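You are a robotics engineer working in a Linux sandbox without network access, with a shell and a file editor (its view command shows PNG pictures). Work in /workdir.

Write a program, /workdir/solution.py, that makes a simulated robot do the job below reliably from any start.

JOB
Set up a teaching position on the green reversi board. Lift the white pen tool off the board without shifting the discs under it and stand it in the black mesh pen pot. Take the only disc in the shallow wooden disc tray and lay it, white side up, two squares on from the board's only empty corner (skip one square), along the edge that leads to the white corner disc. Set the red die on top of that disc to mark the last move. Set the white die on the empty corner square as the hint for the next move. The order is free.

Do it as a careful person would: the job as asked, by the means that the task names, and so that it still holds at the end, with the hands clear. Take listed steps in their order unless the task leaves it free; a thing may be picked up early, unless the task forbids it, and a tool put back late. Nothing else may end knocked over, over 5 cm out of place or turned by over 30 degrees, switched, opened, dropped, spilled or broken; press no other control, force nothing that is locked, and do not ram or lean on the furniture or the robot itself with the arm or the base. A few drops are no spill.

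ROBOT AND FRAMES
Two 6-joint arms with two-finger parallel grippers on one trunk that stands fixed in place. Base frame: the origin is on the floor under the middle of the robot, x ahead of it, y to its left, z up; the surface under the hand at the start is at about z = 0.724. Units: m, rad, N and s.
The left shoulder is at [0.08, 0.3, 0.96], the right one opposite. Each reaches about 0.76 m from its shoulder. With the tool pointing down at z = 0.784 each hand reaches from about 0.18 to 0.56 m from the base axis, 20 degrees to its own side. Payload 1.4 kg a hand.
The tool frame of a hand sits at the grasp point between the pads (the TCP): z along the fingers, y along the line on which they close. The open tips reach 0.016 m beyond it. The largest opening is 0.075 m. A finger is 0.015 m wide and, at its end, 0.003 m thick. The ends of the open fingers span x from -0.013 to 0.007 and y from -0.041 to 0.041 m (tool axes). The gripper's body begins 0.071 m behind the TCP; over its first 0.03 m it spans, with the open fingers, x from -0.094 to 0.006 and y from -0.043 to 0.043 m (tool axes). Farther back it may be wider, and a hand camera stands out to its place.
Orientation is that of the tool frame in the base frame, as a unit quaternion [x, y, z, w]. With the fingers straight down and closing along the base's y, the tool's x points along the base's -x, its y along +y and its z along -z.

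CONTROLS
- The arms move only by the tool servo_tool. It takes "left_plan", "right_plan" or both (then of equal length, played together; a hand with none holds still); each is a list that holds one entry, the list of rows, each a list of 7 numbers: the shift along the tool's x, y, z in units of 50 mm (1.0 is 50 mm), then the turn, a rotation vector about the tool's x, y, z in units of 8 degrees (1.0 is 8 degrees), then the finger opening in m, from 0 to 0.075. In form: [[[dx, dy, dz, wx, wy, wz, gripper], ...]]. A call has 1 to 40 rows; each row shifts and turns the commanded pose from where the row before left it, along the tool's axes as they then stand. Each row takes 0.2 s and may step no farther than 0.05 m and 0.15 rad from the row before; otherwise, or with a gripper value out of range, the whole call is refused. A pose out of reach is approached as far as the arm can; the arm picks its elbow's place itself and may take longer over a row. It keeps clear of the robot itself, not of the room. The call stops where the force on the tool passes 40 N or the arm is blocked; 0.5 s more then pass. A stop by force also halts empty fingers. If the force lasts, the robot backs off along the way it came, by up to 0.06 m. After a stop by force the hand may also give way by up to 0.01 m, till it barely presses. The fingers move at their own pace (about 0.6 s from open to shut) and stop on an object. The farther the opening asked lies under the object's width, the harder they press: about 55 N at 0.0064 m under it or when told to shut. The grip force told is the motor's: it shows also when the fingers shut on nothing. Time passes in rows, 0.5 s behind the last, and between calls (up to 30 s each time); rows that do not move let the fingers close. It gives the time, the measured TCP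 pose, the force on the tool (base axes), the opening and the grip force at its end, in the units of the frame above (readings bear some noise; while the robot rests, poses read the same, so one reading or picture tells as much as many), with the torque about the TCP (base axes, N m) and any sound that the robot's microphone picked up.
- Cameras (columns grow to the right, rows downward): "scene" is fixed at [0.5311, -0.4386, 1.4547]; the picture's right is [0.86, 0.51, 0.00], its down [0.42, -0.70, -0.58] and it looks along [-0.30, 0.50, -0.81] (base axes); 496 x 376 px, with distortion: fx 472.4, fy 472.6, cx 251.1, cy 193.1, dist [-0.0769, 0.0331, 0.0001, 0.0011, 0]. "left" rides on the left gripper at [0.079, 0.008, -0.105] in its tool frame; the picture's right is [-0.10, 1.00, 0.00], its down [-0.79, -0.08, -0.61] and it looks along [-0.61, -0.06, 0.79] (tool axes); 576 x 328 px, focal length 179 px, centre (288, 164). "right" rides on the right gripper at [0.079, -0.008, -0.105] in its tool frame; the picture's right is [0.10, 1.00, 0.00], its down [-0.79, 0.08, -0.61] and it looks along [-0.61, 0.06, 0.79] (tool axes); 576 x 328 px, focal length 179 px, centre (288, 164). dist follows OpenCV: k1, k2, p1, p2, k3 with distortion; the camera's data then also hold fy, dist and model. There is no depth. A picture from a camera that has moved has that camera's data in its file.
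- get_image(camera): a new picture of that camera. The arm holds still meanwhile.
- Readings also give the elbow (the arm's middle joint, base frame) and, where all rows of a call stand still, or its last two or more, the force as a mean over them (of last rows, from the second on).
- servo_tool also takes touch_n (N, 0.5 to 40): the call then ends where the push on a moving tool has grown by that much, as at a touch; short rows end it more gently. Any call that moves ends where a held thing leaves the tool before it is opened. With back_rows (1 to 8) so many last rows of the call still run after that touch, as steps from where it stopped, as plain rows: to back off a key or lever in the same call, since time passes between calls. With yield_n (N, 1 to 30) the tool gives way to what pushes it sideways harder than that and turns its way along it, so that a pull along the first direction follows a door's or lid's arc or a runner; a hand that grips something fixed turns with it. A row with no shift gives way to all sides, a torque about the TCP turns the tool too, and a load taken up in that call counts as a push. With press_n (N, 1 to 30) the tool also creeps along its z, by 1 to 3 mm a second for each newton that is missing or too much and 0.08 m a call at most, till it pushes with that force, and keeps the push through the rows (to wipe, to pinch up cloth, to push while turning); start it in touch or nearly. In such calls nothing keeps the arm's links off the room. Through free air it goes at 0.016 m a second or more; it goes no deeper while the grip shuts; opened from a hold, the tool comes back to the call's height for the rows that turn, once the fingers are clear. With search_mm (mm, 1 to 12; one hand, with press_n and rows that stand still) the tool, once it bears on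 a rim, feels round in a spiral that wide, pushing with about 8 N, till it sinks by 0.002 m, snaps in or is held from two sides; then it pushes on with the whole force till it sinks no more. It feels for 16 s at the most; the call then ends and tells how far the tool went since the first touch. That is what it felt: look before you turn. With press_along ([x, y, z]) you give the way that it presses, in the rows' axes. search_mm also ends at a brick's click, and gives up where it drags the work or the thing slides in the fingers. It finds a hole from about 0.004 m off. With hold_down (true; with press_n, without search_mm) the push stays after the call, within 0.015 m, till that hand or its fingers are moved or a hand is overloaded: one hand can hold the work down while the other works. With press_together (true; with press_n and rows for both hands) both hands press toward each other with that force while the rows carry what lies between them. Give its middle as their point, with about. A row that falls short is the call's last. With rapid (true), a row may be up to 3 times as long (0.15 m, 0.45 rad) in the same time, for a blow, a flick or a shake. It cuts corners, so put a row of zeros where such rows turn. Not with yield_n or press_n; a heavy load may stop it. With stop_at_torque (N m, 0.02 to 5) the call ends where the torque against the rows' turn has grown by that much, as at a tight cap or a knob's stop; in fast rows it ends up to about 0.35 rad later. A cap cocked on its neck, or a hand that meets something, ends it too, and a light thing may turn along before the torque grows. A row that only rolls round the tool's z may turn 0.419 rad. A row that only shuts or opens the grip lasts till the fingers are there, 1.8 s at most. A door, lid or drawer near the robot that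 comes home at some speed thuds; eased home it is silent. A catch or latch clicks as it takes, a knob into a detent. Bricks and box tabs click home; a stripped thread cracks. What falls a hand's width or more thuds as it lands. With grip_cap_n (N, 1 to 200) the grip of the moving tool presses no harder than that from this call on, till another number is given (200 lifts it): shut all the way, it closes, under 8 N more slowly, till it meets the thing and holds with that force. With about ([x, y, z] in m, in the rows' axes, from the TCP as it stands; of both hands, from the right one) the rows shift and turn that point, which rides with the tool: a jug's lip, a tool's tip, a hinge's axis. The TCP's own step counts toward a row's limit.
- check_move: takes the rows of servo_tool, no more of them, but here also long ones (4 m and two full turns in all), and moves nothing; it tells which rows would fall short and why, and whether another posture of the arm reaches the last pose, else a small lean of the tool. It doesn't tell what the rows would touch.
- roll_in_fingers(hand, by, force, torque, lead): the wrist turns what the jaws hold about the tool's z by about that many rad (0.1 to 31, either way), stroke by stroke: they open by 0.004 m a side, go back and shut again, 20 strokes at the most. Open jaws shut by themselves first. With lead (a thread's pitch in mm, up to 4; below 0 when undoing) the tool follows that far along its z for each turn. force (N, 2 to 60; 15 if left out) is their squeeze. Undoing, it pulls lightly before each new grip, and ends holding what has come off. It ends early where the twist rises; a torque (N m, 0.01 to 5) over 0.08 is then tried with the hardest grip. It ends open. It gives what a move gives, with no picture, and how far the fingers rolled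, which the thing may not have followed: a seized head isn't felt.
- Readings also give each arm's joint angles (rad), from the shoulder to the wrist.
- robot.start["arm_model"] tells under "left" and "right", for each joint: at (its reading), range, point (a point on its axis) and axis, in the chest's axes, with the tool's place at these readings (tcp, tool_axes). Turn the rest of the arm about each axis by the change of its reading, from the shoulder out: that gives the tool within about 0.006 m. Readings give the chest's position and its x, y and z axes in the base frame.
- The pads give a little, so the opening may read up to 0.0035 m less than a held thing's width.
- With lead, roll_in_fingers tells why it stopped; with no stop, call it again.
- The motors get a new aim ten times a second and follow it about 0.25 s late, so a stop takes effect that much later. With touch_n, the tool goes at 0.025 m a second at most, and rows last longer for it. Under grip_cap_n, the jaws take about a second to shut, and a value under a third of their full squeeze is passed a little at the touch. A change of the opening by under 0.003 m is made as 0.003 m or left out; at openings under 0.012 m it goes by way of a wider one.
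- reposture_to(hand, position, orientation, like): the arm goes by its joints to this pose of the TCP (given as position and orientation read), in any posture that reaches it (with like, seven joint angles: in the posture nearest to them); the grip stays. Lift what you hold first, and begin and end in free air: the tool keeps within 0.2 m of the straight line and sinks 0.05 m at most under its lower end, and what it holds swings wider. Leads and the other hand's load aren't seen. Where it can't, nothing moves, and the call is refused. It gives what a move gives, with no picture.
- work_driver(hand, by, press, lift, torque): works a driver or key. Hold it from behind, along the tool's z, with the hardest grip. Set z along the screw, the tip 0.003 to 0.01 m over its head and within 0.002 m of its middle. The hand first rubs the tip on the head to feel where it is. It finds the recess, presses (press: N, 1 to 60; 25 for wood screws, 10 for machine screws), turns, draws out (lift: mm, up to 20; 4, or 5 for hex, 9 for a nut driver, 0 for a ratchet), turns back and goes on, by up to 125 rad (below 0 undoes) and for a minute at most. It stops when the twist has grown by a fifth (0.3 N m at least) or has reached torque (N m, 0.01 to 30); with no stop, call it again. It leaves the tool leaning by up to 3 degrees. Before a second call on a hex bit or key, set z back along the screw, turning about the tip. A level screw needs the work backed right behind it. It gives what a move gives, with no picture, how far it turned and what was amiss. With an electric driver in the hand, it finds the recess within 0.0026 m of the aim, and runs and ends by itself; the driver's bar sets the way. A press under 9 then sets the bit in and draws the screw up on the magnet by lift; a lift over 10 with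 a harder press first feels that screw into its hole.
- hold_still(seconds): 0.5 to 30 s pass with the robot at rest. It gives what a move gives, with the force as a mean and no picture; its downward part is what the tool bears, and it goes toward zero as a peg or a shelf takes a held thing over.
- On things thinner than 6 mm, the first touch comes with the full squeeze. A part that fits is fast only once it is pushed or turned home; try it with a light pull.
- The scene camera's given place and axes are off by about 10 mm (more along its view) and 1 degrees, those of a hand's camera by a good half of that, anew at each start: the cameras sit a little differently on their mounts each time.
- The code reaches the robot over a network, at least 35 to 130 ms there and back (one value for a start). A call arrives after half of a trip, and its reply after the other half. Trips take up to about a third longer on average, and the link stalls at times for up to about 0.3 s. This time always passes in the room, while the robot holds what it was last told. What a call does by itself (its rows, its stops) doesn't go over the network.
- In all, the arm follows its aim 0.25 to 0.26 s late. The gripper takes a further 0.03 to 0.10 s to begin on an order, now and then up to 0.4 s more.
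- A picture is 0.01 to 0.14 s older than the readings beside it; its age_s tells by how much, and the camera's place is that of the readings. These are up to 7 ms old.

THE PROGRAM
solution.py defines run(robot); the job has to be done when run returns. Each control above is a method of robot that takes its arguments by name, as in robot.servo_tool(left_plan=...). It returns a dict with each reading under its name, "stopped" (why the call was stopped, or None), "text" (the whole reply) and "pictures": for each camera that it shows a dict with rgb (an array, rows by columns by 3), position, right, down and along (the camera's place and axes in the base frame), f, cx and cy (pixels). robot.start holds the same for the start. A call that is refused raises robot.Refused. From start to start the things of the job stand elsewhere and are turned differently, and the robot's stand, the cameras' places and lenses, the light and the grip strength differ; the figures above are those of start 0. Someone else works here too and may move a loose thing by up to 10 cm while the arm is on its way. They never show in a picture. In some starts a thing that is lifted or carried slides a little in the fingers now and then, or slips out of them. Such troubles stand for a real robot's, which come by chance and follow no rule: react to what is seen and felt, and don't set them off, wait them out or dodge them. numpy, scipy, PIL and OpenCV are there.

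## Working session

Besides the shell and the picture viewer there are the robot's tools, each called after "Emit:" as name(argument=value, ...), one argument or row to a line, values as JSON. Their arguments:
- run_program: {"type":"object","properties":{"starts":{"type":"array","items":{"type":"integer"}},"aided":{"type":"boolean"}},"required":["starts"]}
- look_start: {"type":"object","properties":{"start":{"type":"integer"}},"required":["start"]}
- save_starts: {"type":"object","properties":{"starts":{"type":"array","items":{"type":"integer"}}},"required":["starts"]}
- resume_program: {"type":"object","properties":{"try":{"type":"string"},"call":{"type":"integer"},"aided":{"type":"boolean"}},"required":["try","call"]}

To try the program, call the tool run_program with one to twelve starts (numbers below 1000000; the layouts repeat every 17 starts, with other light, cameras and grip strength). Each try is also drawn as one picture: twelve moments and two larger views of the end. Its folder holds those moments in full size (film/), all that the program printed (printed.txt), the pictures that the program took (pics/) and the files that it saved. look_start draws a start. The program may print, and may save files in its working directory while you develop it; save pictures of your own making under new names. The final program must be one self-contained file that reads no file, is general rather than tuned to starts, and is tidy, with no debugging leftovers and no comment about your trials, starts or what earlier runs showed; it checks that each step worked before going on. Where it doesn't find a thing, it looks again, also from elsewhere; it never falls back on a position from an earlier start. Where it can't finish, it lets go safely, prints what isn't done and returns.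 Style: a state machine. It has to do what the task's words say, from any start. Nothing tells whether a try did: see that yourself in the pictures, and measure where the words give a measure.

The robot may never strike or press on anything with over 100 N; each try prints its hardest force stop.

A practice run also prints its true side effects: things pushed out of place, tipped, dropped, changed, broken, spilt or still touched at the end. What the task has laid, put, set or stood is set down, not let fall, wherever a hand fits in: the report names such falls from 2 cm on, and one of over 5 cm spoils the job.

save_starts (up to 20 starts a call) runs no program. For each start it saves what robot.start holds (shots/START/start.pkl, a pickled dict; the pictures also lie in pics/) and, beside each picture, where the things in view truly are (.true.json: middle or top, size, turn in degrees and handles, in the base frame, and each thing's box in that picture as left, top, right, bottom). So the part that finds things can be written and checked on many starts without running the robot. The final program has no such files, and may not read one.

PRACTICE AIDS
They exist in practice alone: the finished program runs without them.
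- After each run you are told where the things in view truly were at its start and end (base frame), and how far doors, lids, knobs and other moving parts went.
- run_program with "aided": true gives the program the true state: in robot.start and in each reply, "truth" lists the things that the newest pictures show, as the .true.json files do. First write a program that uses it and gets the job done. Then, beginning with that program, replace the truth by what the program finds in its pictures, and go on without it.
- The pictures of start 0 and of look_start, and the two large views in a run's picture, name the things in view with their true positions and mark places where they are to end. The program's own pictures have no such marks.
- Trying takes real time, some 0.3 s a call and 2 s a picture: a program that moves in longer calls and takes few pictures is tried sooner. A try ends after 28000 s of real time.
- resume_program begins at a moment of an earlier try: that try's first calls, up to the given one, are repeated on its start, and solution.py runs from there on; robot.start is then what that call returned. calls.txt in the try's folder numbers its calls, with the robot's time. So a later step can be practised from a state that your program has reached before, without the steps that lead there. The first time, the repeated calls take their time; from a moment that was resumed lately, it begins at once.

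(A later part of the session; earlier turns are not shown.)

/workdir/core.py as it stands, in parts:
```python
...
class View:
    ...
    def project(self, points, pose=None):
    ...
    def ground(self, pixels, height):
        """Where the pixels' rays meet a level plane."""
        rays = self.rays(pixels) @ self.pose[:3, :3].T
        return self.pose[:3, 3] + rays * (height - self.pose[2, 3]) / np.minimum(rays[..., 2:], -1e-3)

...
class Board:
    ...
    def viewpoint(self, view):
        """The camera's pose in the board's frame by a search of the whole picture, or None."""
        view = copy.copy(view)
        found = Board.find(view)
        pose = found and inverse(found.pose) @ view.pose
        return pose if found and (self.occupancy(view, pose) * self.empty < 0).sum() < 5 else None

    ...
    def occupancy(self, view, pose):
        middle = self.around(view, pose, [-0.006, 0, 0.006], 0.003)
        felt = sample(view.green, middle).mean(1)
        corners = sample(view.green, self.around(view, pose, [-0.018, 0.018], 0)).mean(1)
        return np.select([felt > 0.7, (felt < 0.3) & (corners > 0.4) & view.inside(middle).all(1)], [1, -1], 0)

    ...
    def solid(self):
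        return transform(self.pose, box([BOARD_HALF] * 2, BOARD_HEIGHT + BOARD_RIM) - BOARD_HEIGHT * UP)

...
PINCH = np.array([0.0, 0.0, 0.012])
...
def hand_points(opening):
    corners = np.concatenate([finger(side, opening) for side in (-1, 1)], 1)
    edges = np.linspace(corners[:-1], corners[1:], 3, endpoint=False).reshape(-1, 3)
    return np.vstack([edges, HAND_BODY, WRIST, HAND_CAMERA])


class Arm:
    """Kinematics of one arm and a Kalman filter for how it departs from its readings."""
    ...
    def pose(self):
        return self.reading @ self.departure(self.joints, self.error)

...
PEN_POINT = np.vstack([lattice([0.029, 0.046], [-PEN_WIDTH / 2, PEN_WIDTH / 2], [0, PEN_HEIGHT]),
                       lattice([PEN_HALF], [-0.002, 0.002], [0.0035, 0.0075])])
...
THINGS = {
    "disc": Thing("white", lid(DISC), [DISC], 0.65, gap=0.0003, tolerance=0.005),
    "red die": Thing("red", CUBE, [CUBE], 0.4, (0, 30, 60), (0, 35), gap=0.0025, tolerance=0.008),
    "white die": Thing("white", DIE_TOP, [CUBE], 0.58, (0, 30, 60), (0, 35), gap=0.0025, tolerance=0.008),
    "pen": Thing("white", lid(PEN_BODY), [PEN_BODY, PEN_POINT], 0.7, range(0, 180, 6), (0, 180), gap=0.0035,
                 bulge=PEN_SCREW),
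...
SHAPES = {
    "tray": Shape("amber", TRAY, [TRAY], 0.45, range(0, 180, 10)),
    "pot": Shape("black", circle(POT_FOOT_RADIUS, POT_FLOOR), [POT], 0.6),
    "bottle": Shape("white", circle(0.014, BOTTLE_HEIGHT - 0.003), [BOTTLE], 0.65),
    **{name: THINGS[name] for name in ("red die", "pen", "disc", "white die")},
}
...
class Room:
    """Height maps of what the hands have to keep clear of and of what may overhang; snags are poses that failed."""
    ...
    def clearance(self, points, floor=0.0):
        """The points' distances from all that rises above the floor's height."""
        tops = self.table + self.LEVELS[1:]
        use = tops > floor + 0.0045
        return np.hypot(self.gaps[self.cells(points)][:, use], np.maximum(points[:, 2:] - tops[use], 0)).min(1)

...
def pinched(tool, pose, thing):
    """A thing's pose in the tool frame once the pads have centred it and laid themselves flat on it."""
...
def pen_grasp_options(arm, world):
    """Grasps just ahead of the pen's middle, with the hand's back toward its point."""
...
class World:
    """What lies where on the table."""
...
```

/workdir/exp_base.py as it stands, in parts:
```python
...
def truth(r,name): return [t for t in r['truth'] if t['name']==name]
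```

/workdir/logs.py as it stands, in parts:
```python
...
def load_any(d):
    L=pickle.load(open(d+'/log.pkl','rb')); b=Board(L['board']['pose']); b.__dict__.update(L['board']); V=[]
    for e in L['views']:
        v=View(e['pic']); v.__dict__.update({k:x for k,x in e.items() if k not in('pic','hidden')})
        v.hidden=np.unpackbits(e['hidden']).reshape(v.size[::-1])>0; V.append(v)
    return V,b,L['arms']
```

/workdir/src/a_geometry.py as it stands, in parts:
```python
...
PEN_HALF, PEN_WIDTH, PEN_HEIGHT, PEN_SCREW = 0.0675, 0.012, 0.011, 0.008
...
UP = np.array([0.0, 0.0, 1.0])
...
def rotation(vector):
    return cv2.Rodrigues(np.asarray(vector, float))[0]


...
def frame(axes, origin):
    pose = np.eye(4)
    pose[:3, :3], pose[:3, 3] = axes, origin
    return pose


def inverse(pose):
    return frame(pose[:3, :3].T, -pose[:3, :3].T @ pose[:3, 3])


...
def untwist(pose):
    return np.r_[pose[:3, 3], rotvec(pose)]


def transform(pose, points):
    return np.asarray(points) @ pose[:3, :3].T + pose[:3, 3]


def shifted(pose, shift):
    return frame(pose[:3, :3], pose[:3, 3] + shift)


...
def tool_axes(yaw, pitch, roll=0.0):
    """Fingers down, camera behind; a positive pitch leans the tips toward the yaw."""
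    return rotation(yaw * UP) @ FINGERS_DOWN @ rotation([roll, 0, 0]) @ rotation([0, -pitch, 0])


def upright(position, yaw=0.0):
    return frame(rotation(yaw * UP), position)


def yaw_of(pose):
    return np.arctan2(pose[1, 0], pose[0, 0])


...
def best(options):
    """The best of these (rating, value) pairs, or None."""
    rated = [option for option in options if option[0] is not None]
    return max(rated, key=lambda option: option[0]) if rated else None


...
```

Emit:
run_program(
  starts=[2016,2017,2018,2019,2020,2021,2022,2023,2024,2025,2026,2027],
  aided=true,
)

```text
start 2016: the program ran to its end; ended at 398 s after 214 calls; force stops 0; side effects: none; picture: runs/032_start2016/film.png
truly, at the start (base frame, m): pen tool middle [0.419, -0.211, 0.76], turned -90.0 degrees; pen pot top [0.48, 0.29, 0.728], turned -90.0 degrees; reversi disc middle [0.39, 0.15, 0.733], turned -90.0 degrees; board square a six top [0.457, -0.043, 0.748], turned -90.0 degrees; dice middle [0.523, 0.18, 0.732], turned -104.0 degrees; dice middle [0.511, 0.22, 0.732], turned -159.0 degrees; board square a eight top [0.373, -0.043, 0.748], turned -90.0 degrees; reversi disc middle [0.372, -0.129, 0.751], turned 78.0 degrees; reversi disc middle [0.415, -0.083, 0.751], turned 179.0 degrees; reversi disc middle [0.413, -0.126, 0.751], turned -70.0 degrees; reversi disc middle [0.371, -0.168, 0.751], turned -171.0 degrees; reversi disc middle [0.414, -0.17, 0.751], turned 41.0 degrees; disc tray middle [0.39, 0.15, 0.733], turned -90.0 degrees; pencil middle [0.497, 0.29, 0.801], turned -90.0 degrees; reversi disc middle [0.457, -0.126, 0.751], turned 142.0 degrees; reversi disc middle [0.374, -0.21, 0.751], turned -60.0 degrees
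truly, at the end (base frame, m): pen tool middle [0.481, 0.283, 0.785], turned 35.0 degrees; pen pot top [0.48, 0.29, 0.728], turned -90.0 degrees; reversi disc middle [0.459, -0.042, 0.751], turned -34.0 degrees; board square a six top [0.457, -0.043, 0.748], turned -90.0 degrees; dice middle [0.456, -0.041, 0.762], turned -133.0 degrees; dice middle [0.365, -0.045, 0.756], turned -173.0 degrees; board square a eight top [0.373, -0.043, 0.748], turned -90.0 degrees; reversi disc middle [0.375, -0.339, 0.751], turned 88.0 degrees; reversi disc middle [0.373, -0.294, 0.751], turned 51.0 degrees; reversi disc middle [0.416, -0.339, 0.751], turned -77.0 degrees; reversi disc middle [0.415, -0.297, 0.751], turned 14.0 degrees; reversi disc middle [0.371, -0.253, 0.751], turned -23.0 degrees; pencil middle [0.491, 0.27, 0.804], turned -99.0 degrees; reversi disc middle [0.46, -0.337, 0.751], turned -114.0 degrees; pen pot middle [0.48, 0.29, 0.773], turned -90.0 degrees; reversi disc middle [0.417, -0.251, 0.751], turned -134.0 degrees
Trouble: the red die isn't where it was.
pen dropped in row 9
Trouble: injected drop.
The position is set up.

discs 27 largest shift 20.8 mm
shifts {5: [2, -3, 0], 14: [17, -12, 0]}

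start 2017: the program ran to its end; ended at 433 s after 234 calls; force stops 0; side effects: none; picture: runs/032_start2017/film.png
truly, at the start (base frame, m): pen tool middle [0.369, -0.211, 0.76], turned -90.0 degrees; pen pot top [0.43, 0.29, 0.728], turned -90.0 degrees; reversi disc middle [0.34, 0.15, 0.733], turned -90.0 degrees; board square a six top [0.407, -0.043, 0.748], turned -90.0 degrees; dice middle [0.46, 0.186, 0.732], turned 8.0 degrees; dice middle [0.492, 0.029, 0.732], turned -72.0 degrees; board square a eight top [0.323, -0.043, 0.748], turned -90.0 degrees; reversi disc middle [0.363, -0.127, 0.751], turned -70.0 degrees; reversi disc middle [0.407, -0.126, 0.751], turned 142.0 degrees; reversi disc middle [0.365, -0.083, 0.751], turned 179.0 degrees; reversi disc middle [0.364, -0.17, 0.751], turned 41.0 degrees; reversi disc middle [0.322, -0.129, 0.751], turned 78.0 degrees; reversi disc middle [0.411, -0.168, 0.751], turned -144.0 degrees; reversi disc middle [0.321, -0.168, 0.751], turned -171.0 degrees; pencil middle [0.447, 0.29, 0.801], turned -90.0 degrees; reversi disc middle [0.45, -0.127, 0.751], turned -6.0 degrees
truly, at the end (base frame, m): pen tool middle [0.451, 0.301, 0.791], turned 163.0 degrees; pen pot top [0.43, 0.29, 0.728], turned -90.0 degrees; reversi disc middle [0.406, -0.043, 0.751], turned -154.0 degrees; board square a six top [0.407, -0.043, 0.748], turned -90.0 degrees; dice middle [0.403, -0.042, 0.762], turned -46.0 degrees; dice middle [0.325, -0.046, 0.756], turned -12.0 degrees; board square a eight top [0.323, -0.043, 0.748], turned -90.0 degrees; reversi disc middle [0.325, -0.339, 0.751], turned 88.0 degrees; reversi disc middle [0.323, -0.294, 0.751], turned 51.0 degrees; reversi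 disc middle [0.366, -0.34, 0.751], turned -77.0 degrees; reversi disc middle [0.365, -0.297, 0.751], turned 14.0 degrees; reversi disc middle [0.321, -0.253, 0.751], turned -23.0 degrees; pencil middle [0.446, 0.287, 0.8], turned -104.0 degrees; reversi disc middle [0.41, -0.337, 0.751], turned -114.0 degrees; reversi disc middle [0.367, -0.251, 0.751], turned -134.0 degrees; reversi disc middle [0.407, -0.295, 0.751], turned -97.0 degrees
pen dropped in row 9
Trouble: injected drop.
The position is set up.

discs 34 largest shift 2.2 mm
shifts {}

start 2018: the program ran to its end; ended at 371 s after 200 calls; force stops 0; side effects: none; picture: runs/032_start2018/film.png
truly, at the start (base frame, m): pen tool middle [0.469, -0.211, 0.76], turned -90.0 degrees; pen pot top [0.53, 0.29, 0.728], turned -90.0 degrees; reversi disc middle [0.44, 0.15, 0.733], turned -90.0 degrees; board square a six top [0.507, -0.043, 0.748], turned -90.0 degrees; dice middle [0.578, 0.157, 0.732], turned -69.0 degrees; dice middle [0.527, 0.032, 0.732], turned -105.0 degrees; board square a eight top [0.423, -0.043, 0.748], turned -90.0 degrees; reversi disc middle [0.425, -0.339, 0.751], turned 88.0 degrees; reversi disc middle [0.466, -0.339, 0.751], turned -77.0 degrees; reversi disc middle [0.424, -0.294, 0.751], turned 51.0 degrees; disc tray middle [0.44, 0.15, 0.733], turned -90.0 degrees; reversi disc middle [0.51, -0.337, 0.751], turned -114.0 degrees; reversi disc middle [0.465, -0.297, 0.751], turned 14.0 degrees; reversi disc middle [0.421, -0.253, 0.751], turned -23.0 degrees; reversi disc middle [0.507, -0.295, 0.751], turned -97.0 degrees; reversi disc middle [0.55, -0.338, 0.751], turned -151.0 degrees
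truly, at the end (base frame, m): pen tool middle [0.53, 0.292, 0.788], turned 30.0 degrees; pen pot top [0.53, 0.29, 0.728], turned -90.0 degrees; reversi disc middle [0.507, -0.043, 0.751], turned -40.0 degrees; board square a six top [0.507, -0.043, 0.748], turned -90.0 degrees; dice middle [0.507, -0.044, 0.762], turned -128.0 degrees; dice middle [0.423, -0.045, 0.756], turned -74.0 degrees; board square a eight top [0.423, -0.043, 0.748], turned -90.0 degrees; reversi disc middle [0.425, -0.339, 0.751], turned 88.0 degrees; reversi disc middle [0.423, -0.294, 0.751], turned 51.0 degrees; reversi disc middle [0.466, -0.339, 0.751], turned -77.0 degrees; reversi disc middle [0.421, -0.253, 0.751], turned -23.0 degrees; reversi disc middle [0.465, -0.297, 0.751], turned 14.0 degrees; reversi disc middle [0.423, -0.21, 0.751], turned -59.0 degrees; reversi disc middle [0.467, -0.251, 0.751], turned -134.0 degrees; reversi disc middle [0.51, -0.337, 0.751], turned -114.0 degrees; reversi disc middle [0.507, -0.295, 0.751], turned -97.0 degrees
truly, parts that move: tablet power key slides from 0 (shut) to 1 (open) mm: -0 at the start, -0 to -0 on the way, -0 at the end
pen dropped in row 3
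Trouble: injected drop.
The position is set up.

discs 26 largest shift 1.0 mm
shifts {}

start 2019: the program ran to its end; ended at 534 s after 290 calls; force stops 0; side effects: none; picture: runs/032_start2019/film.png
truly, at the start (base frame, m): pen tool middle [0.469, -0.261, 0.76], turned -90.0 degrees; pen pot top [0.53, 0.24, 0.728], turned -90.0 degrees; reversi disc middle [0.44, 0.1, 0.733], turned -90.0 degrees; board square a six top [0.507, -0.093, 0.748], turned -90.0 degrees; dice middle [0.572, 0.087, 0.732], turned 50.0 degrees; dice middle [0.522, 0.156, 0.732], turned -110.0 degrees; board square a eight top [0.423, -0.093, 0.748], turned -90.0 degrees; pencil middle [0.547, 0.24, 0.801], turned -90.0 degrees; pen pot middle [0.53, 0.24, 0.773], turned -90.0 degrees; reversi disc middle [0.425, -0.389, 0.751], turned 88.0 degrees; disc tray middle [0.44, 0.1, 0.733], turned -90.0 degrees; reversi disc middle [0.423, -0.344, 0.751], turned 51.0 degrees; reversi disc middle [0.466, -0.39, 0.751], turned -77.0 degrees; reversi disc middle [0.421, -0.303, 0.751], turned -23.0 degrees; reversi disc middle [0.465, -0.347, 0.751], turned 14.0 degrees; reversi disc middle [0.424, -0.26, 0.751], turned -60.0 degrees
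truly, at the end (base frame, m): pen tool middle [0.514, 0.259, 0.791], turned 16.0 degrees; pen pot top [0.534, 0.248, 0.728], turned -90.0 degrees; reversi disc middle [0.506, -0.096, 0.751], turned -81.0 degrees; board square a six top [0.507, -0.093, 0.748], turned -90.0 degrees; dice middle [0.501, -0.094, 0.762], turned 49.0 degrees; dice middle [0.422, -0.091, 0.756], turned 94.0 degrees; board square a eight top [0.423, -0.093, 0.748], turned -90.0 degrees; reversi disc middle [0.425, -0.389, 0.751], turned 88.0 degrees; reversi disc middle [0.423, -0.344, 0.751], turned 51.0 degrees; reversi disc middle [0.421, -0.303, 0.751], turned -23.0 degrees; reversi disc middle [0.466, -0.39, 0.751], turned -77.0 degrees; reversi disc middle [0.465, -0.347, 0.751], turned 14.0 degrees; reversi disc middle [0.424, -0.26, 0.751], turned -60.0 degrees; reversi disc middle [0.467, -0.301, 0.751], turned -134.0 degrees; reversi disc middle [0.421, -0.218, 0.751], turned -170.0 degrees; reversi disc middle [0.465, -0.259, 0.751], turned 115.0 degrees
Trouble: the disc isn't where it was.
Trouble: stopped in row 6 (right hand): the held thing left the tool; the commanded pose is now the measured one.
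Trouble: stopped in row 6 (right hand): the held thing left the tool; the commanded pose is now the measured one.
Trouble: stopped in row 8 (right hand): the held thing left the tool; the commanded pose is now the measured one.
pen dropped in row 9
Trouble: injected drop.
The position is set up.

discs 25 largest shift 0.0 mm
shifts {}

start 2020: the program ran to its end; ended at 392 s after 213 calls; force stops 0; side effects: none; picture: runs/032_start2020/film.png
truly, at the start (base frame, m): pen tool middle [0.419, -0.211, 0.76], turned -90.0 degrees; pen pot top [0.48, 0.29, 0.728], turned -90.0 degrees; reversi disc middle [0.39, 0.15, 0.733], turned -90.0 degrees; board square a six top [0.457, -0.043, 0.748], turned -90.0 degrees; dice middle [0.5, 0.21, 0.732], turned 30.0 degrees; dice middle [0.552, 0.176, 0.732], turned -7.0 degrees; board square a eight top [0.373, -0.043, 0.748], turned -90.0 degrees; disc tray middle [0.39, 0.15, 0.733], turned -90.0 degrees; pencil middle [0.497, 0.29, 0.801], turned -90.0 degrees; pen pot middle [0.48, 0.29, 0.773], turned -90.0 degrees; reversi disc middle [0.375, -0.339, 0.751], turned 88.0 degrees; reversi disc middle [0.416, -0.34, 0.751], turned -77.0 degrees; reversi disc middle [0.373, -0.294, 0.751], turned 51.0 degrees; hand gel cap middle [0.608, 0.17, 0.805], turned -70.0 degrees; reversi disc middle [0.415, -0.297, 0.751], turned 14.0 degrees; reversi disc middle [0.371, -0.253, 0.751], turned -23.0 degrees
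truly, at the end (base frame, m): pen tool middle [0.48, 0.29, 0.787], turned 37.0 degrees; pen pot top [0.479, 0.293, 0.728], turned -91.0 degrees; reversi disc middle [0.458, -0.043, 0.751], turned -33.0 degrees; board square a six top [0.457, -0.043, 0.748], turned -90.0 degrees; dice middle [0.461, -0.046, 0.762], turned -37.0 degrees; dice middle [0.374, -0.043, 0.756], turned -103.0 degrees; board square a eight top [0.373, -0.043, 0.748], turned -90.0 degrees; reversi disc middle [0.375, -0.339, 0.751], turned 88.0 degrees; reversi disc middle [0.416, -0.34, 0.751], turned -77.0 degrees; reversi disc middle [0.373, -0.294, 0.751], turned 51.0 degrees; reversi disc middle [0.415, -0.297, 0.751], turned 14.0 degrees; reversi disc middle [0.46, -0.337, 0.751], turned -114.0 degrees; reversi disc middle [0.371, -0.253, 0.751], turned -23.0 degrees; reversi disc middle [0.457, -0.295, 0.751], turned -97.0 degrees; reversi disc middle [0.419, -0.255, 0.751], turned -132.0 degrees; pencil middle [0.493, 0.279, 0.802], turned -96.0 degrees
Trouble: the board isn't in view.
Trouble: the red die isn't where it was.
pen dropped in row 3
Trouble: injected drop.
The position is set up.

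discs 31 largest shift 4.5 mm
shifts {10: [2, -4, 0], 13: [0, 3, 0]}

start 2021: the program ran to its end; ended at 418 s after 227 calls; force stops 0; side effects: none; picture: runs/032_start2021/film.png
truly, at the start (base frame, m): pen tool middle [0.419, -0.161, 0.76], turned -90.0 degrees; pen pot top [0.48, 0.34, 0.728], turned -90.0 degrees; reversi disc middle [0.39, 0.2, 0.733], turned -90.0 degrees; board square a six top [0.457, 0.007, 0.748], turned -90.0 degrees; dice middle [0.533, 0.113, 0.732], turned 38.0 degrees; dice middle [0.502, 0.247, 0.732], turned 142.0 degrees; board square a eight top [0.373, 0.007, 0.748], turned -90.0 degrees; reversi disc middle [0.375, -0.289, 0.751], turned 88.0 degrees; reversi disc middle [0.416, -0.29, 0.751], turned -77.0 degrees; disc tray middle [0.39, 0.2, 0.733], turned -90.0 degrees; pencil middle [0.497, 0.34, 0.801], turned -90.0 degrees; reversi disc middle [0.373, -0.244, 0.751], turned 51.0 degrees; pen pot middle [0.48, 0.34, 0.773], turned -90.0 degrees; reversi disc middle [0.415, -0.247, 0.751], turned 14.0 degrees; reversi disc middle [0.46, -0.287, 0.751], turned -114.0 degrees; reversi disc middle [0.371, -0.203, 0.751], turned -23.0 degrees
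truly, at the end (base frame, m): pen tool middle [0.466, 0.325, 0.791], turned -19.0 degrees; pen pot top [0.48, 0.34, 0.728], turned -90.0 degrees; reversi disc middle [0.457, 0.006, 0.751], turned -164.0 degrees; board square a six top [0.457, 0.007, 0.748], turned -90.0 degrees; dice middle [0.456, 0.005, 0.762], turned 57.0 degrees; dice middle [0.371, 0.006, 0.756], turned 110.0 degrees; board square a eight top [0.373, 0.007, 0.748], turned -90.0 degrees; reversi disc middle [0.375, -0.289, 0.751], turned 88.0 degrees; reversi disc middle [0.416, -0.29, 0.751], turned -77.0 degrees; pencil middle [0.497, 0.339, 0.801], turned -90.0 degrees; reversi disc middle [0.373, -0.244, 0.751], turned 51.0 degrees; pen pot middle [0.48, 0.34, 0.773], turned -90.0 degrees; reversi disc middle [0.415, -0.247, 0.751], turned 14.0 degrees; reversi disc middle [0.371, -0.203, 0.751], turned -23.0 degrees; reversi disc middle [0.46, -0.287, 0.751], turned -114.0 degrees; disc tray middle [0.39, 0.2, 0.733], turned -90.0 degrees
pen dropped in row 5
Trouble: injected drop.
Trouble: stopped in row 4 (right hand): the held thing left the tool; the commanded pose is now the measured one.
The position is set up.

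discs 28 largest shift 7.0 mm
shifts {12: [3, -1, 0], 5: [-3, 3, 0], 13: [7, 0, 0]}

start 2022: the program ran to its end; ended at 434 s after 225 calls; force stops 0; side effects: none; picture: runs/032_start2022/film.png
truly, at the start (base frame, m): pen tool middle [0.419, -0.261, 0.76], turned -90.0 degrees; pen pot top [0.48, 0.24, 0.728], turned -90.0 degrees; reversi disc middle [0.39, 0.1, 0.733], turned -90.0 degrees; board square a six top [0.457, -0.093, 0.748], turned -90.0 degrees; dice middle [0.554, 0.083, 0.732], turned -1.0 degrees; dice middle [0.513, -0.014, 0.732], turned 160.0 degrees; board square a eight top [0.373, -0.093, 0.748], turned -90.0 degrees; reversi disc middle [0.372, -0.179, 0.751], turned 78.0 degrees; reversi disc middle [0.413, -0.177, 0.751], turned -70.0 degrees; reversi disc middle [0.415, -0.133, 0.751], turned 179.0 degrees; reversi disc middle [0.371, -0.218, 0.751], turned -171.0 degrees; reversi disc middle [0.414, -0.22, 0.751], turned 41.0 degrees; reversi disc middle [0.457, -0.176, 0.751], turned 142.0 degrees; reversi disc middle [0.374, -0.26, 0.751], turned -60.0 degrees; reversi disc middle [0.461, -0.218, 0.751], turned -144.0 degrees; reversi disc middle [0.415, -0.259, 0.751], turned 115.0 degrees
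truly, at the end (base frame, m): pen tool middle [0.481, 0.235, 0.785], turned 45.0 degrees; pen pot top [0.48, 0.24, 0.728], turned -90.0 degrees; reversi disc middle [0.456, -0.094, 0.751], turned -24.0 degrees; board square a six top [0.457, -0.093, 0.748], turned -90.0 degrees; dice middle [0.458, -0.096, 0.762], turned -46.0 degrees; dice middle [0.373, -0.092, 0.756], turned -167.0 degrees; board square a eight top [0.373, -0.093, 0.748], turned -90.0 degrees; reversi disc middle [0.375, -0.389, 0.751], turned 88.0 degrees; reversi disc middle [0.373, -0.344, 0.751], turned 51.0 degrees; reversi disc middle [0.371, -0.303, 0.751], turned -23.0 degrees; reversi disc middle [0.416, -0.39, 0.751], turned -77.0 degrees; reversi disc middle [0.415, -0.347, 0.751], turned 14.0 degrees; reversi disc middle [0.368, -0.262, 0.751], turned -65.0 degrees; reversi disc middle [0.417, -0.301, 0.751], turned -134.0 degrees; reversi disc middle [0.415, -0.259, 0.751], turned 115.0 degrees; reversi disc middle [0.37, -0.218, 0.751], turned -171.0 degrees
pen dropped in row 5
Trouble: injected drop.
Trouble: the board has moved.
Trouble: the board has moved.
The position is set up.

discs 29 largest shift 6.3 mm
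shifts {3: [-6, -2, 0]}

start 2023: the program ran to its end; ended at 451 s after 241 calls; force stops 0; side effects: none; picture: runs/032_start2023/film.png
truly, at the start (base frame, m): pen tool middle [0.369, -0.161, 0.76], turned -90.0 degrees; pen pot top [0.43, 0.34, 0.728], turned -90.0 degrees; reversi disc middle [0.34, 0.2, 0.733], turned -90.0 degrees; board square a six top [0.407, 0.007, 0.748], turned -90.0 degrees; dice middle [0.487, 0.119, 0.732], turned -64.0 degrees; dice middle [0.426, 0.247, 0.732], turned -36.0 degrees; board square a eight top [0.323, 0.007, 0.748], turned -90.0 degrees; pencil middle [0.447, 0.34, 0.801], turned -90.0 degrees; disc tray middle [0.34, 0.2, 0.733], turned -90.0 degrees; pen pot middle [0.43, 0.34, 0.773], turned -90.0 degrees; reversi disc middle [0.325, -0.289, 0.751], turned 88.0 degrees; reversi disc middle [0.366, -0.29, 0.751], turned -77.0 degrees; reversi disc middle [0.41, -0.287, 0.751], turned -114.0 degrees; reversi disc middle [0.323, -0.244, 0.751], turned 51.0 degrees; reversi disc middle [0.365, -0.247, 0.751], turned 14.0 degrees; reversi disc middle [0.45, -0.288, 0.751], turned -151.0 degrees
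truly, at the end (base frame, m): pen tool middle [0.422, 0.348, 0.786], turned 32.0 degrees; pen pot top [0.43, 0.34, 0.728], turned -90.0 degrees; reversi disc middle [0.411, 0.007, 0.751], turned 148.0 degrees; board square a six top [0.407, 0.007, 0.748], turned -90.0 degrees; dice middle [0.409, 0.005, 0.762], turned -44.0 degrees; dice middle [0.323, 0.007, 0.756], turned 158.0 degrees; board square a eight top [0.323, 0.007, 0.748], turned -90.0 degrees; pencil middle [0.447, 0.338, 0.801], turned -90.0 degrees; reversi disc middle [0.325, -0.289, 0.751], turned 88.0 degrees; reversi disc middle [0.366, -0.29, 0.751], turned -77.0 degrees; pen pot middle [0.43, 0.34, 0.773], turned -90.0 degrees; reversi disc middle [0.324, -0.244, 0.751], turned 51.0 degrees; reversi disc middle [0.365, -0.247, 0.751], turned 14.0 degrees; reversi disc middle [0.41, -0.287, 0.751], turned -114.0 degrees; reversi disc middle [0.321, -0.203, 0.751], turned -23.0 degrees; reversi disc middle [0.407, -0.245, 0.751], turned -97.0 degrees
Trouble: the disc isn't where it was.
pen dropped in row 7
Trouble: injected drop.
The position is set up.

discs 30 largest shift 2.2 mm
shifts {}

start 2024: the program ran to its end; ended at 444 s after 241 calls; force stops 0; side effects: none; picture: runs/032_start2024/film.png
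truly, at the start (base frame, m): pen tool middle [0.419, -0.211, 0.76], turned -90.0 degrees; pen pot top [0.48, 0.29, 0.728], turned -90.0 degrees; reversi disc middle [0.39, 0.15, 0.733], turned -90.0 degrees; board square a six top [0.457, -0.043, 0.748], turned -90.0 degrees; dice middle [0.541, 0.059, 0.732], turned -10.0 degrees; dice middle [0.558, 0.12, 0.732], turned -113.0 degrees; board square a eight top [0.373, -0.043, 0.748], turned -90.0 degrees; pencil middle [0.497, 0.29, 0.801], turned -90.0 degrees; pen pot middle [0.48, 0.29, 0.773], turned -90.0 degrees; reversi disc middle [0.375, -0.339, 0.751], turned 88.0 degrees; disc tray middle [0.39, 0.15, 0.733], turned -90.0 degrees; reversi disc middle [0.416, -0.34, 0.751], turned -77.0 degrees; reversi disc middle [0.373, -0.294, 0.751], turned 51.0 degrees; reversi disc middle [0.415, -0.297, 0.751], turned 14.0 degrees; reversi disc middle [0.46, -0.337, 0.751], turned -114.0 degrees; reversi disc middle [0.371, -0.253, 0.751], turned -23.0 degrees
truly, at the end (base frame, m): pen tool middle [0.461, 0.277, 0.791], turned -11.0 degrees; pen pot top [0.48, 0.29, 0.728], turned -90.0 degrees; reversi disc middle [0.456, -0.039, 0.751], turned -151.0 degrees; board square a six top [0.457, -0.043, 0.748], turned -90.0 degrees; dice middle [0.454, -0.037, 0.762], turned -40.0 degrees; dice middle [0.375, -0.041, 0.756], turned -164.0 degrees; board square a eight top [0.373, -0.043, 0.748], turned -90.0 degrees; reversi disc middle [0.375, -0.339, 0.751], turned 88.0 degrees; reversi disc middle [0.373, -0.294, 0.751], turned 51.0 degrees; reversi disc middle [0.416, -0.34, 0.751], turned -77.0 degrees; reversi disc middle [0.371, -0.253, 0.751], turned -23.0 degrees; reversi disc middle [0.415,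 -0.297, 0.751], turned 14.0 degrees; reversi disc middle [0.374, -0.21, 0.751], turned -60.0 degrees; reversi disc middle [0.418, -0.251, 0.751], turned -133.0 degrees; reversi disc middle [0.46, -0.337, 0.751], turned -114.0 degrees; reversi disc middle [0.457, -0.295, 0.751], turned -97.0 degrees
pen dropped in row 10
Trouble: injected drop.
The position is set up.

discs 31 largest shift 1.4 mm
shifts {}

start 2025: the program ran to its end; ended at 391 s after 209 calls; force stops 0; side effects: none; picture: runs/032_start2025/film.png
truly, at the start (base frame, m): pen tool middle [0.369, -0.211, 0.76], turned -90.0 degrees; pen pot top [0.43, 0.29, 0.728], turned -90.0 degrees; reversi disc middle [0.34, 0.15, 0.733], turned -90.0 degrees; board square a six top [0.407, -0.043, 0.748], turned -90.0 degrees; dice middle [0.47, 0.198, 0.732], turned 134.0 degrees; dice middle [0.428, 0.15, 0.732], turned 129.0 degrees; board square a eight top [0.323, -0.043, 0.748], turned -90.0 degrees; reversi disc middle [0.322, -0.129, 0.751], turned 78.0 degrees; reversi disc middle [0.365, -0.083, 0.751], turned 179.0 degrees; reversi disc middle [0.363, -0.127, 0.751], turned -70.0 degrees; reversi disc middle [0.321, -0.168, 0.751], turned -171.0 degrees; reversi disc middle [0.364, -0.17, 0.751], turned 41.0 degrees; reversi disc middle [0.407, -0.126, 0.751], turned 142.0 degrees; reversi disc middle [0.324, -0.21, 0.751], turned -60.0 degrees; disc tray middle [0.34, 0.15, 0.733], turned -90.0 degrees; reversi disc middle [0.411, -0.168, 0.751], turned -144.0 degrees
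truly, at the end (base frame, m): pen tool middle [0.428, 0.293, 0.788], turned 37.0 degrees; pen pot top [0.43, 0.29, 0.728], turned -90.0 degrees; reversi disc middle [0.405, -0.041, 0.751], turned -152.0 degrees; board square a six top [0.407, -0.043, 0.748], turned -90.0 degrees; dice middle [0.404, -0.04, 0.762], turned 48.0 degrees; dice middle [0.325, -0.042, 0.756], turned 101.0 degrees; board square a eight top [0.323, -0.043, 0.748], turned -90.0 degrees; reversi disc middle [0.325, -0.339, 0.751], turned 88.0 degrees; reversi disc middle [0.323, -0.294, 0.751], turned 51.0 degrees; reversi disc middle [0.366, -0.34, 0.751], turned -77.0 degrees; reversi disc middle [0.365, -0.297, 0.751], turned 14.0 degrees; reversi disc middle [0.321, -0.253, 0.751], turned -23.0 degrees; reversi disc middle [0.41, -0.337, 0.751], turned -114.0 degrees; pencil middle [0.447, 0.287, 0.801], turned -92.0 degrees; reversi disc middle [0.367, -0.251, 0.751], turned -134.0 degrees; reversi disc middle [0.407, -0.295, 0.751], turned -97.0 degrees
pen dropped in row 6
Trouble: injected drop.
The position is set up.

discs 26 largest shift 11.7 mm
shifts {12: [10, 6, 0]}

start 2026: the program ran to its end; ended at 428 s after 208 calls; force stops 0; side effects: pen tool on the floor; pen tool was dropped, not set down; picture: runs/032_start2026/film.png
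truly, at the start (base frame, m): pen tool middle [0.469, -0.211, 0.76], turned -90.0 degrees; pen pot top [0.53, 0.29, 0.728], turned -90.0 degrees; reversi disc middle [0.44, 0.15, 0.733], turned -90.0 degrees; board square a six top [0.507, -0.043, 0.748], turned -90.0 degrees; dice middle [0.597, 0.194, 0.732], turned -26.0 degrees; dice middle [0.538, 0.146, 0.732], turned 115.0 degrees; board square a eight top [0.423, -0.043, 0.748], turned -90.0 degrees; pencil middle [0.547, 0.29, 0.801], turned -90.0 degrees; disc tray middle [0.44, 0.15, 0.733], turned -90.0 degrees; pen pot middle [0.53, 0.29, 0.773], turned -90.0 degrees; reversi disc middle [0.425, -0.339, 0.751], turned 88.0 degrees; reversi disc middle [0.423, -0.294, 0.751], turned 51.0 degrees; reversi disc middle [0.466, -0.34, 0.751], turned -77.0 degrees; reversi disc middle [0.421, -0.253, 0.751], turned -23.0 degrees; reversi disc middle [0.465, -0.297, 0.751], turned 14.0 degrees; reversi disc middle [0.51, -0.337, 0.751], turned -114.0 degrees
truly, at the end (base frame, m): pen tool middle [0.368, -0.187, 0.006], turned 133.0 degrees; pen pot top [0.53, 0.29, 0.728], turned -90.0 degrees; reversi disc middle [0.508, -0.042, 0.751], turned -61.0 degrees; board square a six top [0.507, -0.043, 0.748], turned -90.0 degrees; dice middle [0.51, -0.039, 0.762], turned -38.0 degrees; dice middle [0.427, -0.04, 0.756], turned -36.0 degrees; board square a eight top [0.423, -0.043, 0.748], turned -90.0 degrees; reversi disc middle [0.425, -0.339, 0.751], turned 88.0 degrees; reversi disc middle [0.423, -0.294, 0.751], turned 51.0 degrees; reversi disc middle [0.421, -0.253, 0.751], turned -23.0 degrees; reversi disc middle [0.466, -0.34, 0.751], turned -77.0 degrees; reversi disc middle [0.465, -0.297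, 0.751], turned 14.0 degrees; reversi disc middle [0.424, -0.21, 0.751], turned -60.0 degrees; reversi disc middle [0.467, -0.251, 0.751], turned -134.0 degrees; reversi disc middle [0.51, -0.337, 0.751], turned -114.0 degrees; reversi disc middle [0.507, -0.295, 0.751], turned -97.0 degrees
pen dropped in row 9
Trouble: injected drop.
Not done: pen.

discs 26 largest shift 3.2 mm
shifts {4: [1, -3, 0]}

start 2027: the program ran to its end; ended at 390 s after 205 calls; force stops 0; side effects: none; picture: runs/032_start2027/film.png
truly, at the start (base frame, m): pen tool middle [0.469, -0.161, 0.76], turned -90.0 degrees; pen pot top [0.53, 0.34, 0.728], turned -90.0 degrees; reversi disc middle [0.44, 0.2, 0.733], turned -90.0 degrees; board square a six top [0.507, 0.007, 0.748], turned -90.0 degrees; dice middle [0.566, 0.094, 0.732], turned -126.0 degrees; dice middle [0.551, 0.148, 0.732], turned 61.0 degrees; board square a eight top [0.423, 0.007, 0.748], turned -90.0 degrees; pencil middle [0.547, 0.34, 0.801], turned -90.0 degrees; pen pot middle [0.53, 0.34, 0.773], turned -90.0 degrees; disc tray middle [0.44, 0.2, 0.733], turned -90.0 degrees; reversi disc middle [0.425, -0.289, 0.751], turned 88.0 degrees; hand gel cap middle [0.658, 0.22, 0.805], turned -70.0 degrees; reversi disc middle [0.466, -0.29, 0.751], turned -77.0 degrees; reversi disc middle [0.423, -0.244, 0.751], turned 51.0 degrees; hand gel bottle middle [0.658, 0.22, 0.764], turned -70.0 degrees; reversi disc middle [0.465, -0.247, 0.751], turned 14.0 degrees
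truly, at the end (base frame, m): pen tool middle [0.526, 0.348, 0.789], turned 21.0 degrees; pen pot top [0.53, 0.34, 0.728], turned -90.0 degrees; reversi disc middle [0.506, 0.008, 0.751], turned -160.0 degrees; board square a six top [0.507, 0.007, 0.748], turned -90.0 degrees; dice middle [0.506, 0.009, 0.762], turned -120.0 degrees; dice middle [0.423, 0.004, 0.756], turned 115.0 degrees; board square a eight top [0.423, 0.007, 0.748], turned -90.0 degrees; reversi disc middle [0.425, -0.289, 0.751], turned 88.0 degrees; reversi disc middle [0.423, -0.244, 0.751], turned 51.0 degrees; reversi disc middle [0.466, -0.29, 0.751], turned -77.0 degrees; reversi disc middle [0.421, -0.203, 0.751], turned -23.0 degrees; reversi disc middle [0.465, -0.247, 0.751], turned 14.0 degrees; pencil middle [0.547, 0.34, 0.801], turned -90.0 degrees; disc tray middle [0.44, 0.2, 0.733], turned -90.0 degrees; pen pot middle [0.53, 0.34, 0.773], turned -90.0 degrees; reversi disc middle [0.51, -0.287, 0.751], turned -114.0 degrees
pen dropped in row 2
Trouble: injected drop.
The position is set up.

discs 28 largest shift 7.1 mm
shifts {3: [-7, -1, 0], 4: [-6, 0, 0]}
```

```bash
cd /workdir; awk '/pen dropped/{f=1} f' runs/032_start2022/trace.txt | grep -v " rows to" | cut -c1-220 | head -50; grep -h -A1 "== hand_over" runs/032_*/trace.txt | grep "right" | cut -c1-70 | head -20; grep -h -A1 "== insert" runs/032_*/trace.txt | grep -o "open.*" | tr '\n' ' ';  grep -h -A2 "== insert" runs/032_*/trace.txt | grep "left" | grep -o "open.*" | tr '\n' ' '
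```

```text
pen dropped in row 5
Trouble: injected drop.
== recover pen cpu 29 call 149
== survey pen cpu 29 call 151
   [153] look scene fit True
   [155] look left fit False
   [157] look left fit True
   [159] look left fit False
   [159] recognise 4 tray e[-0.6  2.8  0. ] pot e[-2.1  0.7  0. ] bottle [602.6 112.2 727.7] red die e[ 0.8 -0.9  0.3] pen e[-2.8  0.3  0.3] disc e[1.5 0.1 0. ] white die e[ 1.  -1.3  0. ] end 0.00 off [1.1, 3.2, 1.0]
== approach pen cpu 33 call 159
   [163] look right fit True true in tool [-10.2  -1.6  58.9] tilt 0
   [163] fit pen q 0.98 moved [-2.  -0.4 -0.5]
   [165] look right fit True true in tool [-8.  -3.1 40.6] tilt 0
   [165] fit pen q 0.98 moved [ 0.3  0.1 -0.1]
== pick pen cpu 34 call 165
== hand_over pen cpu 34 call 171
== insert pen cpu 35 call 183
   [186] look scene fit True true in tool [17.6  1.1 56.5] tilt 90 held [18.1 -0.  53.5]
   [187] look left fit False true in tool [17.5  0.9 56.1] tilt 90 held [18.1 -0.  53.5]
   [187] fit pot q 0.93 moved [ 5.5 -1.8  0. ]
== survey pen cpu 36 call 198
   [200] look scene fit True
   [202] look left fit False
   [204] look left fit True
   [206] look left fit False
Trouble: the board has moved.
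== recover pen cpu 38 call 206
== survey pen cpu 38 call 207
   [209] look scene fit True
   [211] look left fit False
   [213] look left fit False
   [215] look left fit False
Trouble: the board has moved.
== recover pen cpu 40 call 215
== survey pen cpu 40 call 216
   [218] look scene fit True
   [220] look left fit False
   [222] look left fit True
   [224] look left fit False
   [224] recognise 4 tray e[-2.3  4.3  0. ] pot e[-6.   2.4  0. ] bottle [603.1 111.6 727.7] red die e[-0.5  0.8  0.3] pen ? disc e[-0.6  1.3  0. ] white die e[-0.8 -0.  -0. ] end 0.79 off [1.6, 3.2, 1.3]
== finish pen cpu 42 call 224
The position is set up.
   [179] t337 right 19 rows to [338.9  52.  858.1] err [0.4 0.3 0.1] F
   [199] t370 right 19 rows to [341.2 -30.5 856.8] err [ 0.8 -0.4 -2.3
   [164] t308 right 20 rows to [342.  -33.7 863.1] err [ 0.8 -2.8 -0.1
   [255] t472 right 20 rows to [341.5 -30.7 848.8] err [ 0.5  0.  -0.3
   [180] t333 right 19 rows to [342.   47.4 844. ] err [ 0.1 -1.   2.3
   [169] text ['stopped in row 4 (right hand): the held thing left the
   [192] t357 right 19 rows to [420.1  48.8 851.9] err [-2.2  0.6 -1.7
   [172] t338 right 20 rows to [342.8 -32.7 856. ] err [ 1.5 -1.4 -1.4
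   [145] t294 right 20 rows to [340.8 -28.5 859.9] err [1.4 0.6 1.6] F
   [207] t381 right 19 rows to [340.  -30.1 861.6] err [-0.6 -0.3 -0.5
   [173] t328 right 19 rows to [342.2  47.  875.8] err [-0.6 -1.6 -0.6
   [168] t325 right 23 rows to [423.1  45.9 857.4] err [ 0.7 -1.9 -1. 
open 41.8 open 41.9 open 41.8 open 41.8 open 41.8 open 41.9 open 41.9 open 41.8 open 41.7 open 42.0 open 41.8 open 10.4 open 10.7 open 10.6 open 10.6 open 10.6 open 10.6 open 10.6 open 10.7 open 10.6 open 10.6 open 10.4 
```

```bash
cd /workdir; grep "look left" runs/032_start2022/trace.txt | cut -c4-28 | tr -d '\n' | sed 's/ look left fit//g'; echo; cat > an86.py <<'EOF'
from logs import *
V,b,A=load_any('runs/032_start2022')
sc=[v for v in V if v.camera=='scene' and v.fitted][0]
true=sc.pose@inverse(b.viewpoint(sc)); print('final-true',untwist(inverse(true)@b.pose)*1e3); b.pose=upright(true[:3,3],yaw_of(true))
for v in V:
    if v.camera=='left' and v.state in('survey','recover') and v.call<210:
        vp=b.viewpoint(v)
        if vp is None: print(v.call,v.fitted,None); continue
        cells=b.CELLS[b.occupancy(v,vp)!=0]; seen=v.ground(v.project(cells,vp),b.top)
        print(v.call,v.fitted,len(cells),'shift',(seen-transform(b.pose,cells)).mean(0)*1e3,'%.1f'%(1e3*np.linalg.norm(seen-transform(b.pose,cells),axis=1).mean()),untwist(inverse(b.pose@vp)@v.pose)*1e3)
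EOF
python3 an86.py
```

```text
[18] True[20] True[22] True[24] True[26] False[30] True[32] True[34] False[64] False[66] True[68] False[75] False [77] False [85] True t[87] True t[99] False[101] True[103] False[132] False[134] True[136] False[155] False[157] True[159] False[187] False[202] False[204] True[206] False[211] False[213] False[215] False[220] False[222] True[224] False
final-true [ 0.4 -2.3 -0.   0.   0.1 -5.5]
30 True 35 shift [-0.3  2.9 -0. ] 3.9 [ -6.    4.4 -11.1  -5.   20.6  13. ]
32 True 56 shift [-0.  -0.2 -0. ] 0.3 [ 1.  -0.5  0.8 -0.1 -2.4 -1.3]
34 False None
64 False None
66 True 56 shift [ 0.2 -2.1 -0. ] 2.1 [ 2.8 -2.1  1.8 -2.7 -7.2 -4.2]
68 False None
99 False None
101 True 62 shift [ 0.1 -0.8 -0. ] 0.9 [ 1.  -1.1  0.9 -1.4 -2.9 -2. ]
103 False None
132 False None
134 True 58 shift [-1.1  3.3 -0. ] 3.7 [-0.4  7.6 -1.1 17.9  3.4  2.4]
136 False None
155 False None
157 True 60 shift [-0.3  1.2 -0. ] 1.3 [ 0.7  2.1 -0.4  5.6  0.2  0.1]
159 False None
202 False 23 shift [-2.7  4.3 -0. ] 7.0 [ 4.1 17.2 -8.5 37.4  8.6  5.7]
204 True 62 shift [-0.2  0.2 -0. ] 0.5 [ 1.6 -0.3  1.   1.  -3.2 -1.7]
206 False None
```

```bash
cd /workdir; cat > an87.py <<'EOF'
from logs import *
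def arms(A):
    out={}
    for h,d in A.items():
        a=Arm.__new__(Arm); a.__dict__.update(d); out[h]=a
    return out
for d in sorted(glob.glob('runs/032_*'))[:12]:
    V,b,A=load_any(d); R=arms(A); giver,taker=R['right'],R['left']
    w=World.__new__(World); w.board=b; w.snags=[]; w.clutter=w.overhangs=np.zeros(Room.SHAPE); w.pencil=w.pen_end=np.zeros((0,3))
    v=[v for v in V if v.state=='approach' and v.name=='pen'][0]
    w.where={k:p for k,p in v.truth.items() if k in SHAPES}; 
    if 'gel' in v.truth: w.where['bottle']=v.truth['gel']
    _,(arm,grasp)=best(pen_grasp_options(giver,w)); in_hand=pinched(grasp,w.where['pen'],THINGS['pen'])
    room=w.room('pen'); grasps=[]
    for quarter in range(4):
        axes = rotation([quarter * np.pi / 2, 0, 0]) @ rotation([0, np.pi / 2 - 0.4, 0])
        grasps.append(frame(axes, [0.02 - PEN_HALF, 0, PEN_HEIGHT / 2] - axes @ PINCH))
    out=d[5:]+' edge %.0f'%(b.solid()[:,0].min()*1e3)
    for x in (0.34,0.38,0.42,0.46,0.50):
        options=[]
        for y, height, yaw, pitch in itertools.product((-0.03, 0.05), (0.13, 0.16), (0.8, 1.2, 1.57),(1.3, 1.55)):
            offer = frame(tool_axes(yaw, pitch), [x, y, b.table + height])
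            clear = room.clearance(transform(offer, np.vstack([hand_points(0.05), transform(in_hand, PEN_POINT)]))).min()
            ease = giver.ease(offer) if clear > 0.02 else -1
            if ease < 0.05: continue
            for q,g in enumerate(grasps):
                take = offer @ in_hand @ g
                gap = cdist(transform(offer, hand_points(0.05)), transform(take, hand_points(0.05))).min()
                both = min(ease, taker.ease(take), taker.ease(shifted(take, 0.06 * UP))) if gap > 0.02 else -1
                if both > 0.05: options.append((2 * min(both, 0.4) + 10 * min(gap, 0.04) - take[2, 2] - 2 * height, (y,height,yaw,pitch,q,round(both,2))))
        o=best(options); out+=' | %s'%('%.2f y%.2f h%.2f w%.1f p%.2f q%d e%.2f'%(o[0],*o[1]) if o else '-')
    print(out,flush=True)
EOF
OMP_NUM_THREADS=1 timeout 550 python3 an87.py
```

```text
032_start2016 edge 304 | 1.76 y0.05 h0.13 w1.2 p1.30 q3 e0.42 | 1.76 y0.05 h0.13 w1.2 p1.30 q3 e0.41 | 1.76 y0.05 h0.13 w1.6 p1.30 q3 e0.41 | 1.61 y0.05 h0.13 w1.6 p1.30 q3 e0.33 | 1.39 y0.05 h0.13 w1.6 p1.30 q3 e0.22
032_start2017 edge 288 | 1.76 y-0.03 h0.13 w1.6 p1.30 q3 e0.41 | 1.76 y-0.03 h0.13 w1.6 p1.30 q3 e0.41 | 1.70 y-0.03 h0.13 w1.6 p1.30 q3 e0.37 | 1.76 y0.05 h0.13 w1.6 p1.30 q3 e0.41 | 1.61 y0.05 h0.13 w1.6 p1.30 q3 e0.33
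032_start2018 edge 368 | 1.76 y-0.03 h0.13 w1.6 p1.30 q3 e0.40 | 1.76 y0.05 h0.13 w1.2 p1.30 q3 e0.42 | 1.66 y0.05 h0.16 w1.6 p1.30 q3 e0.38 | 1.49 y0.05 h0.16 w1.6 p1.30 q3 e0.30 | 1.26 y0.05 h0.16 w1.6 p1.30 q3 e0.18
032_start2019 edge 377 | 1.76 y-0.03 h0.13 w1.6 p1.30 q3 e0.41 | 1.76 y-0.03 h0.13 w1.6 p1.30 q3 e0.40 | 1.76 y0.05 h0.13 w1.6 p1.30 q3 e0.47 | 1.75 y0.05 h0.13 w1.6 p1.30 q3 e0.40 | 1.57 y0.05 h0.13 w1.6 p1.30 q3 e0.31
032_start2020 edge 293 | 1.76 y0.05 h0.13 w1.6 p1.30 q3 e0.47 | 1.76 y0.05 h0.13 w1.6 p1.30 q3 e0.43 | 1.75 y0.05 h0.13 w1.6 p1.30 q3 e0.40 | 1.59 y0.05 h0.13 w1.6 p1.30 q3 e0.32 | 1.37 y0.05 h0.13 w1.6 p1.30 q3 e0.21
032_start2021 edge 338 | 1.76 y-0.03 h0.13 w1.6 p1.30 q3 e0.41 | 1.76 y0.05 h0.13 w1.2 p1.30 q3 e0.48 | 1.76 y0.05 h0.13 w1.2 p1.30 q3 e0.41 | 1.76 y0.05 h0.13 w1.6 p1.30 q3 e0.41 | 1.61 y0.05 h0.13 w1.6 p1.30 q3 e0.33
032_start2022 edge 324 | 1.76 y-0.03 h0.13 w1.6 p1.30 q3 e0.42 | 1.76 y-0.03 h0.13 w1.6 p1.30 q3 e0.42 | 1.76 y0.05 h0.13 w1.6 p1.30 q3 e0.46 | 1.73 y0.05 h0.13 w1.6 p1.30 q3 e0.39 | 1.54 y0.05 h0.13 w1.6 p1.30 q3 e0.29
032_start2023 edge 257 | 1.76 y-0.03 h0.13 w1.6 p1.30 q3 e0.43 | 1.76 y0.05 h0.13 w1.6 p1.30 q3 e0.48 | 1.76 y0.05 h0.13 w1.6 p1.30 q3 e0.41 | 1.59 y0.05 h0.13 w1.6 p1.30 q3 e0.32 | 1.36 y0.05 h0.13 w1.6 p1.30 q3 e0.20
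032_start2024 edge 336 | 1.76 y-0.03 h0.13 w1.6 p1.30 q3 e0.47 | 1.76 y-0.03 h0.13 w1.6 p1.30 q3 e0.45 | 1.76 y-0.03 h0.13 w1.6 p1.30 q3 e0.42 | 1.64 y-0.03 h0.13 w1.6 p1.30 q3 e0.34 | 1.45 y0.05 h0.16 w1.6 p1.30 q3 e0.28
032_start2025 edge 307 | 1.76 y0.05 h0.13 w1.6 p1.30 q3 e0.47 | 1.76 y-0.03 h0.13 w1.6 p1.30 q3 e0.47 | 1.76 y-0.03 h0.13 w1.6 p1.30 q3 e0.44 | 1.70 y-0.03 h0.13 w1.6 p1.30 q3 e0.37 | 1.71 y0.05 h0.13 w1.6 p1.30 q3 e0.38
032_start2026 edge 373 | 1.76 y0.05 h0.13 w1.6 p1.30 q3 e0.55 | 1.76 y-0.03 h0.13 w1.6 p1.30 q3 e0.43 | 1.67 y-0.03 h0.13 w1.6 p1.30 q3 e0.36 | 1.49 y-0.03 h0.13 w1.6 p1.30 q3 e0.27 | 1.24 y0.05 h0.16 w1.6 p1.30 q3 e0.17
032_start2027 edge 393 | 1.76 y0.05 h0.13 w1.6 p1.30 q3 e0.47 | 1.76 y0.05 h0.13 w1.6 p1.30 q3 e0.54 | 1.76 y0.05 h0.13 w1.6 p1.30 q3 e0.49 | 1.76 y0.05 h0.13 w1.6 p1.30 q3 e0.42 | 1.64 y0.05 h0.13 w1.6 p1.30 q3 e0.34
```

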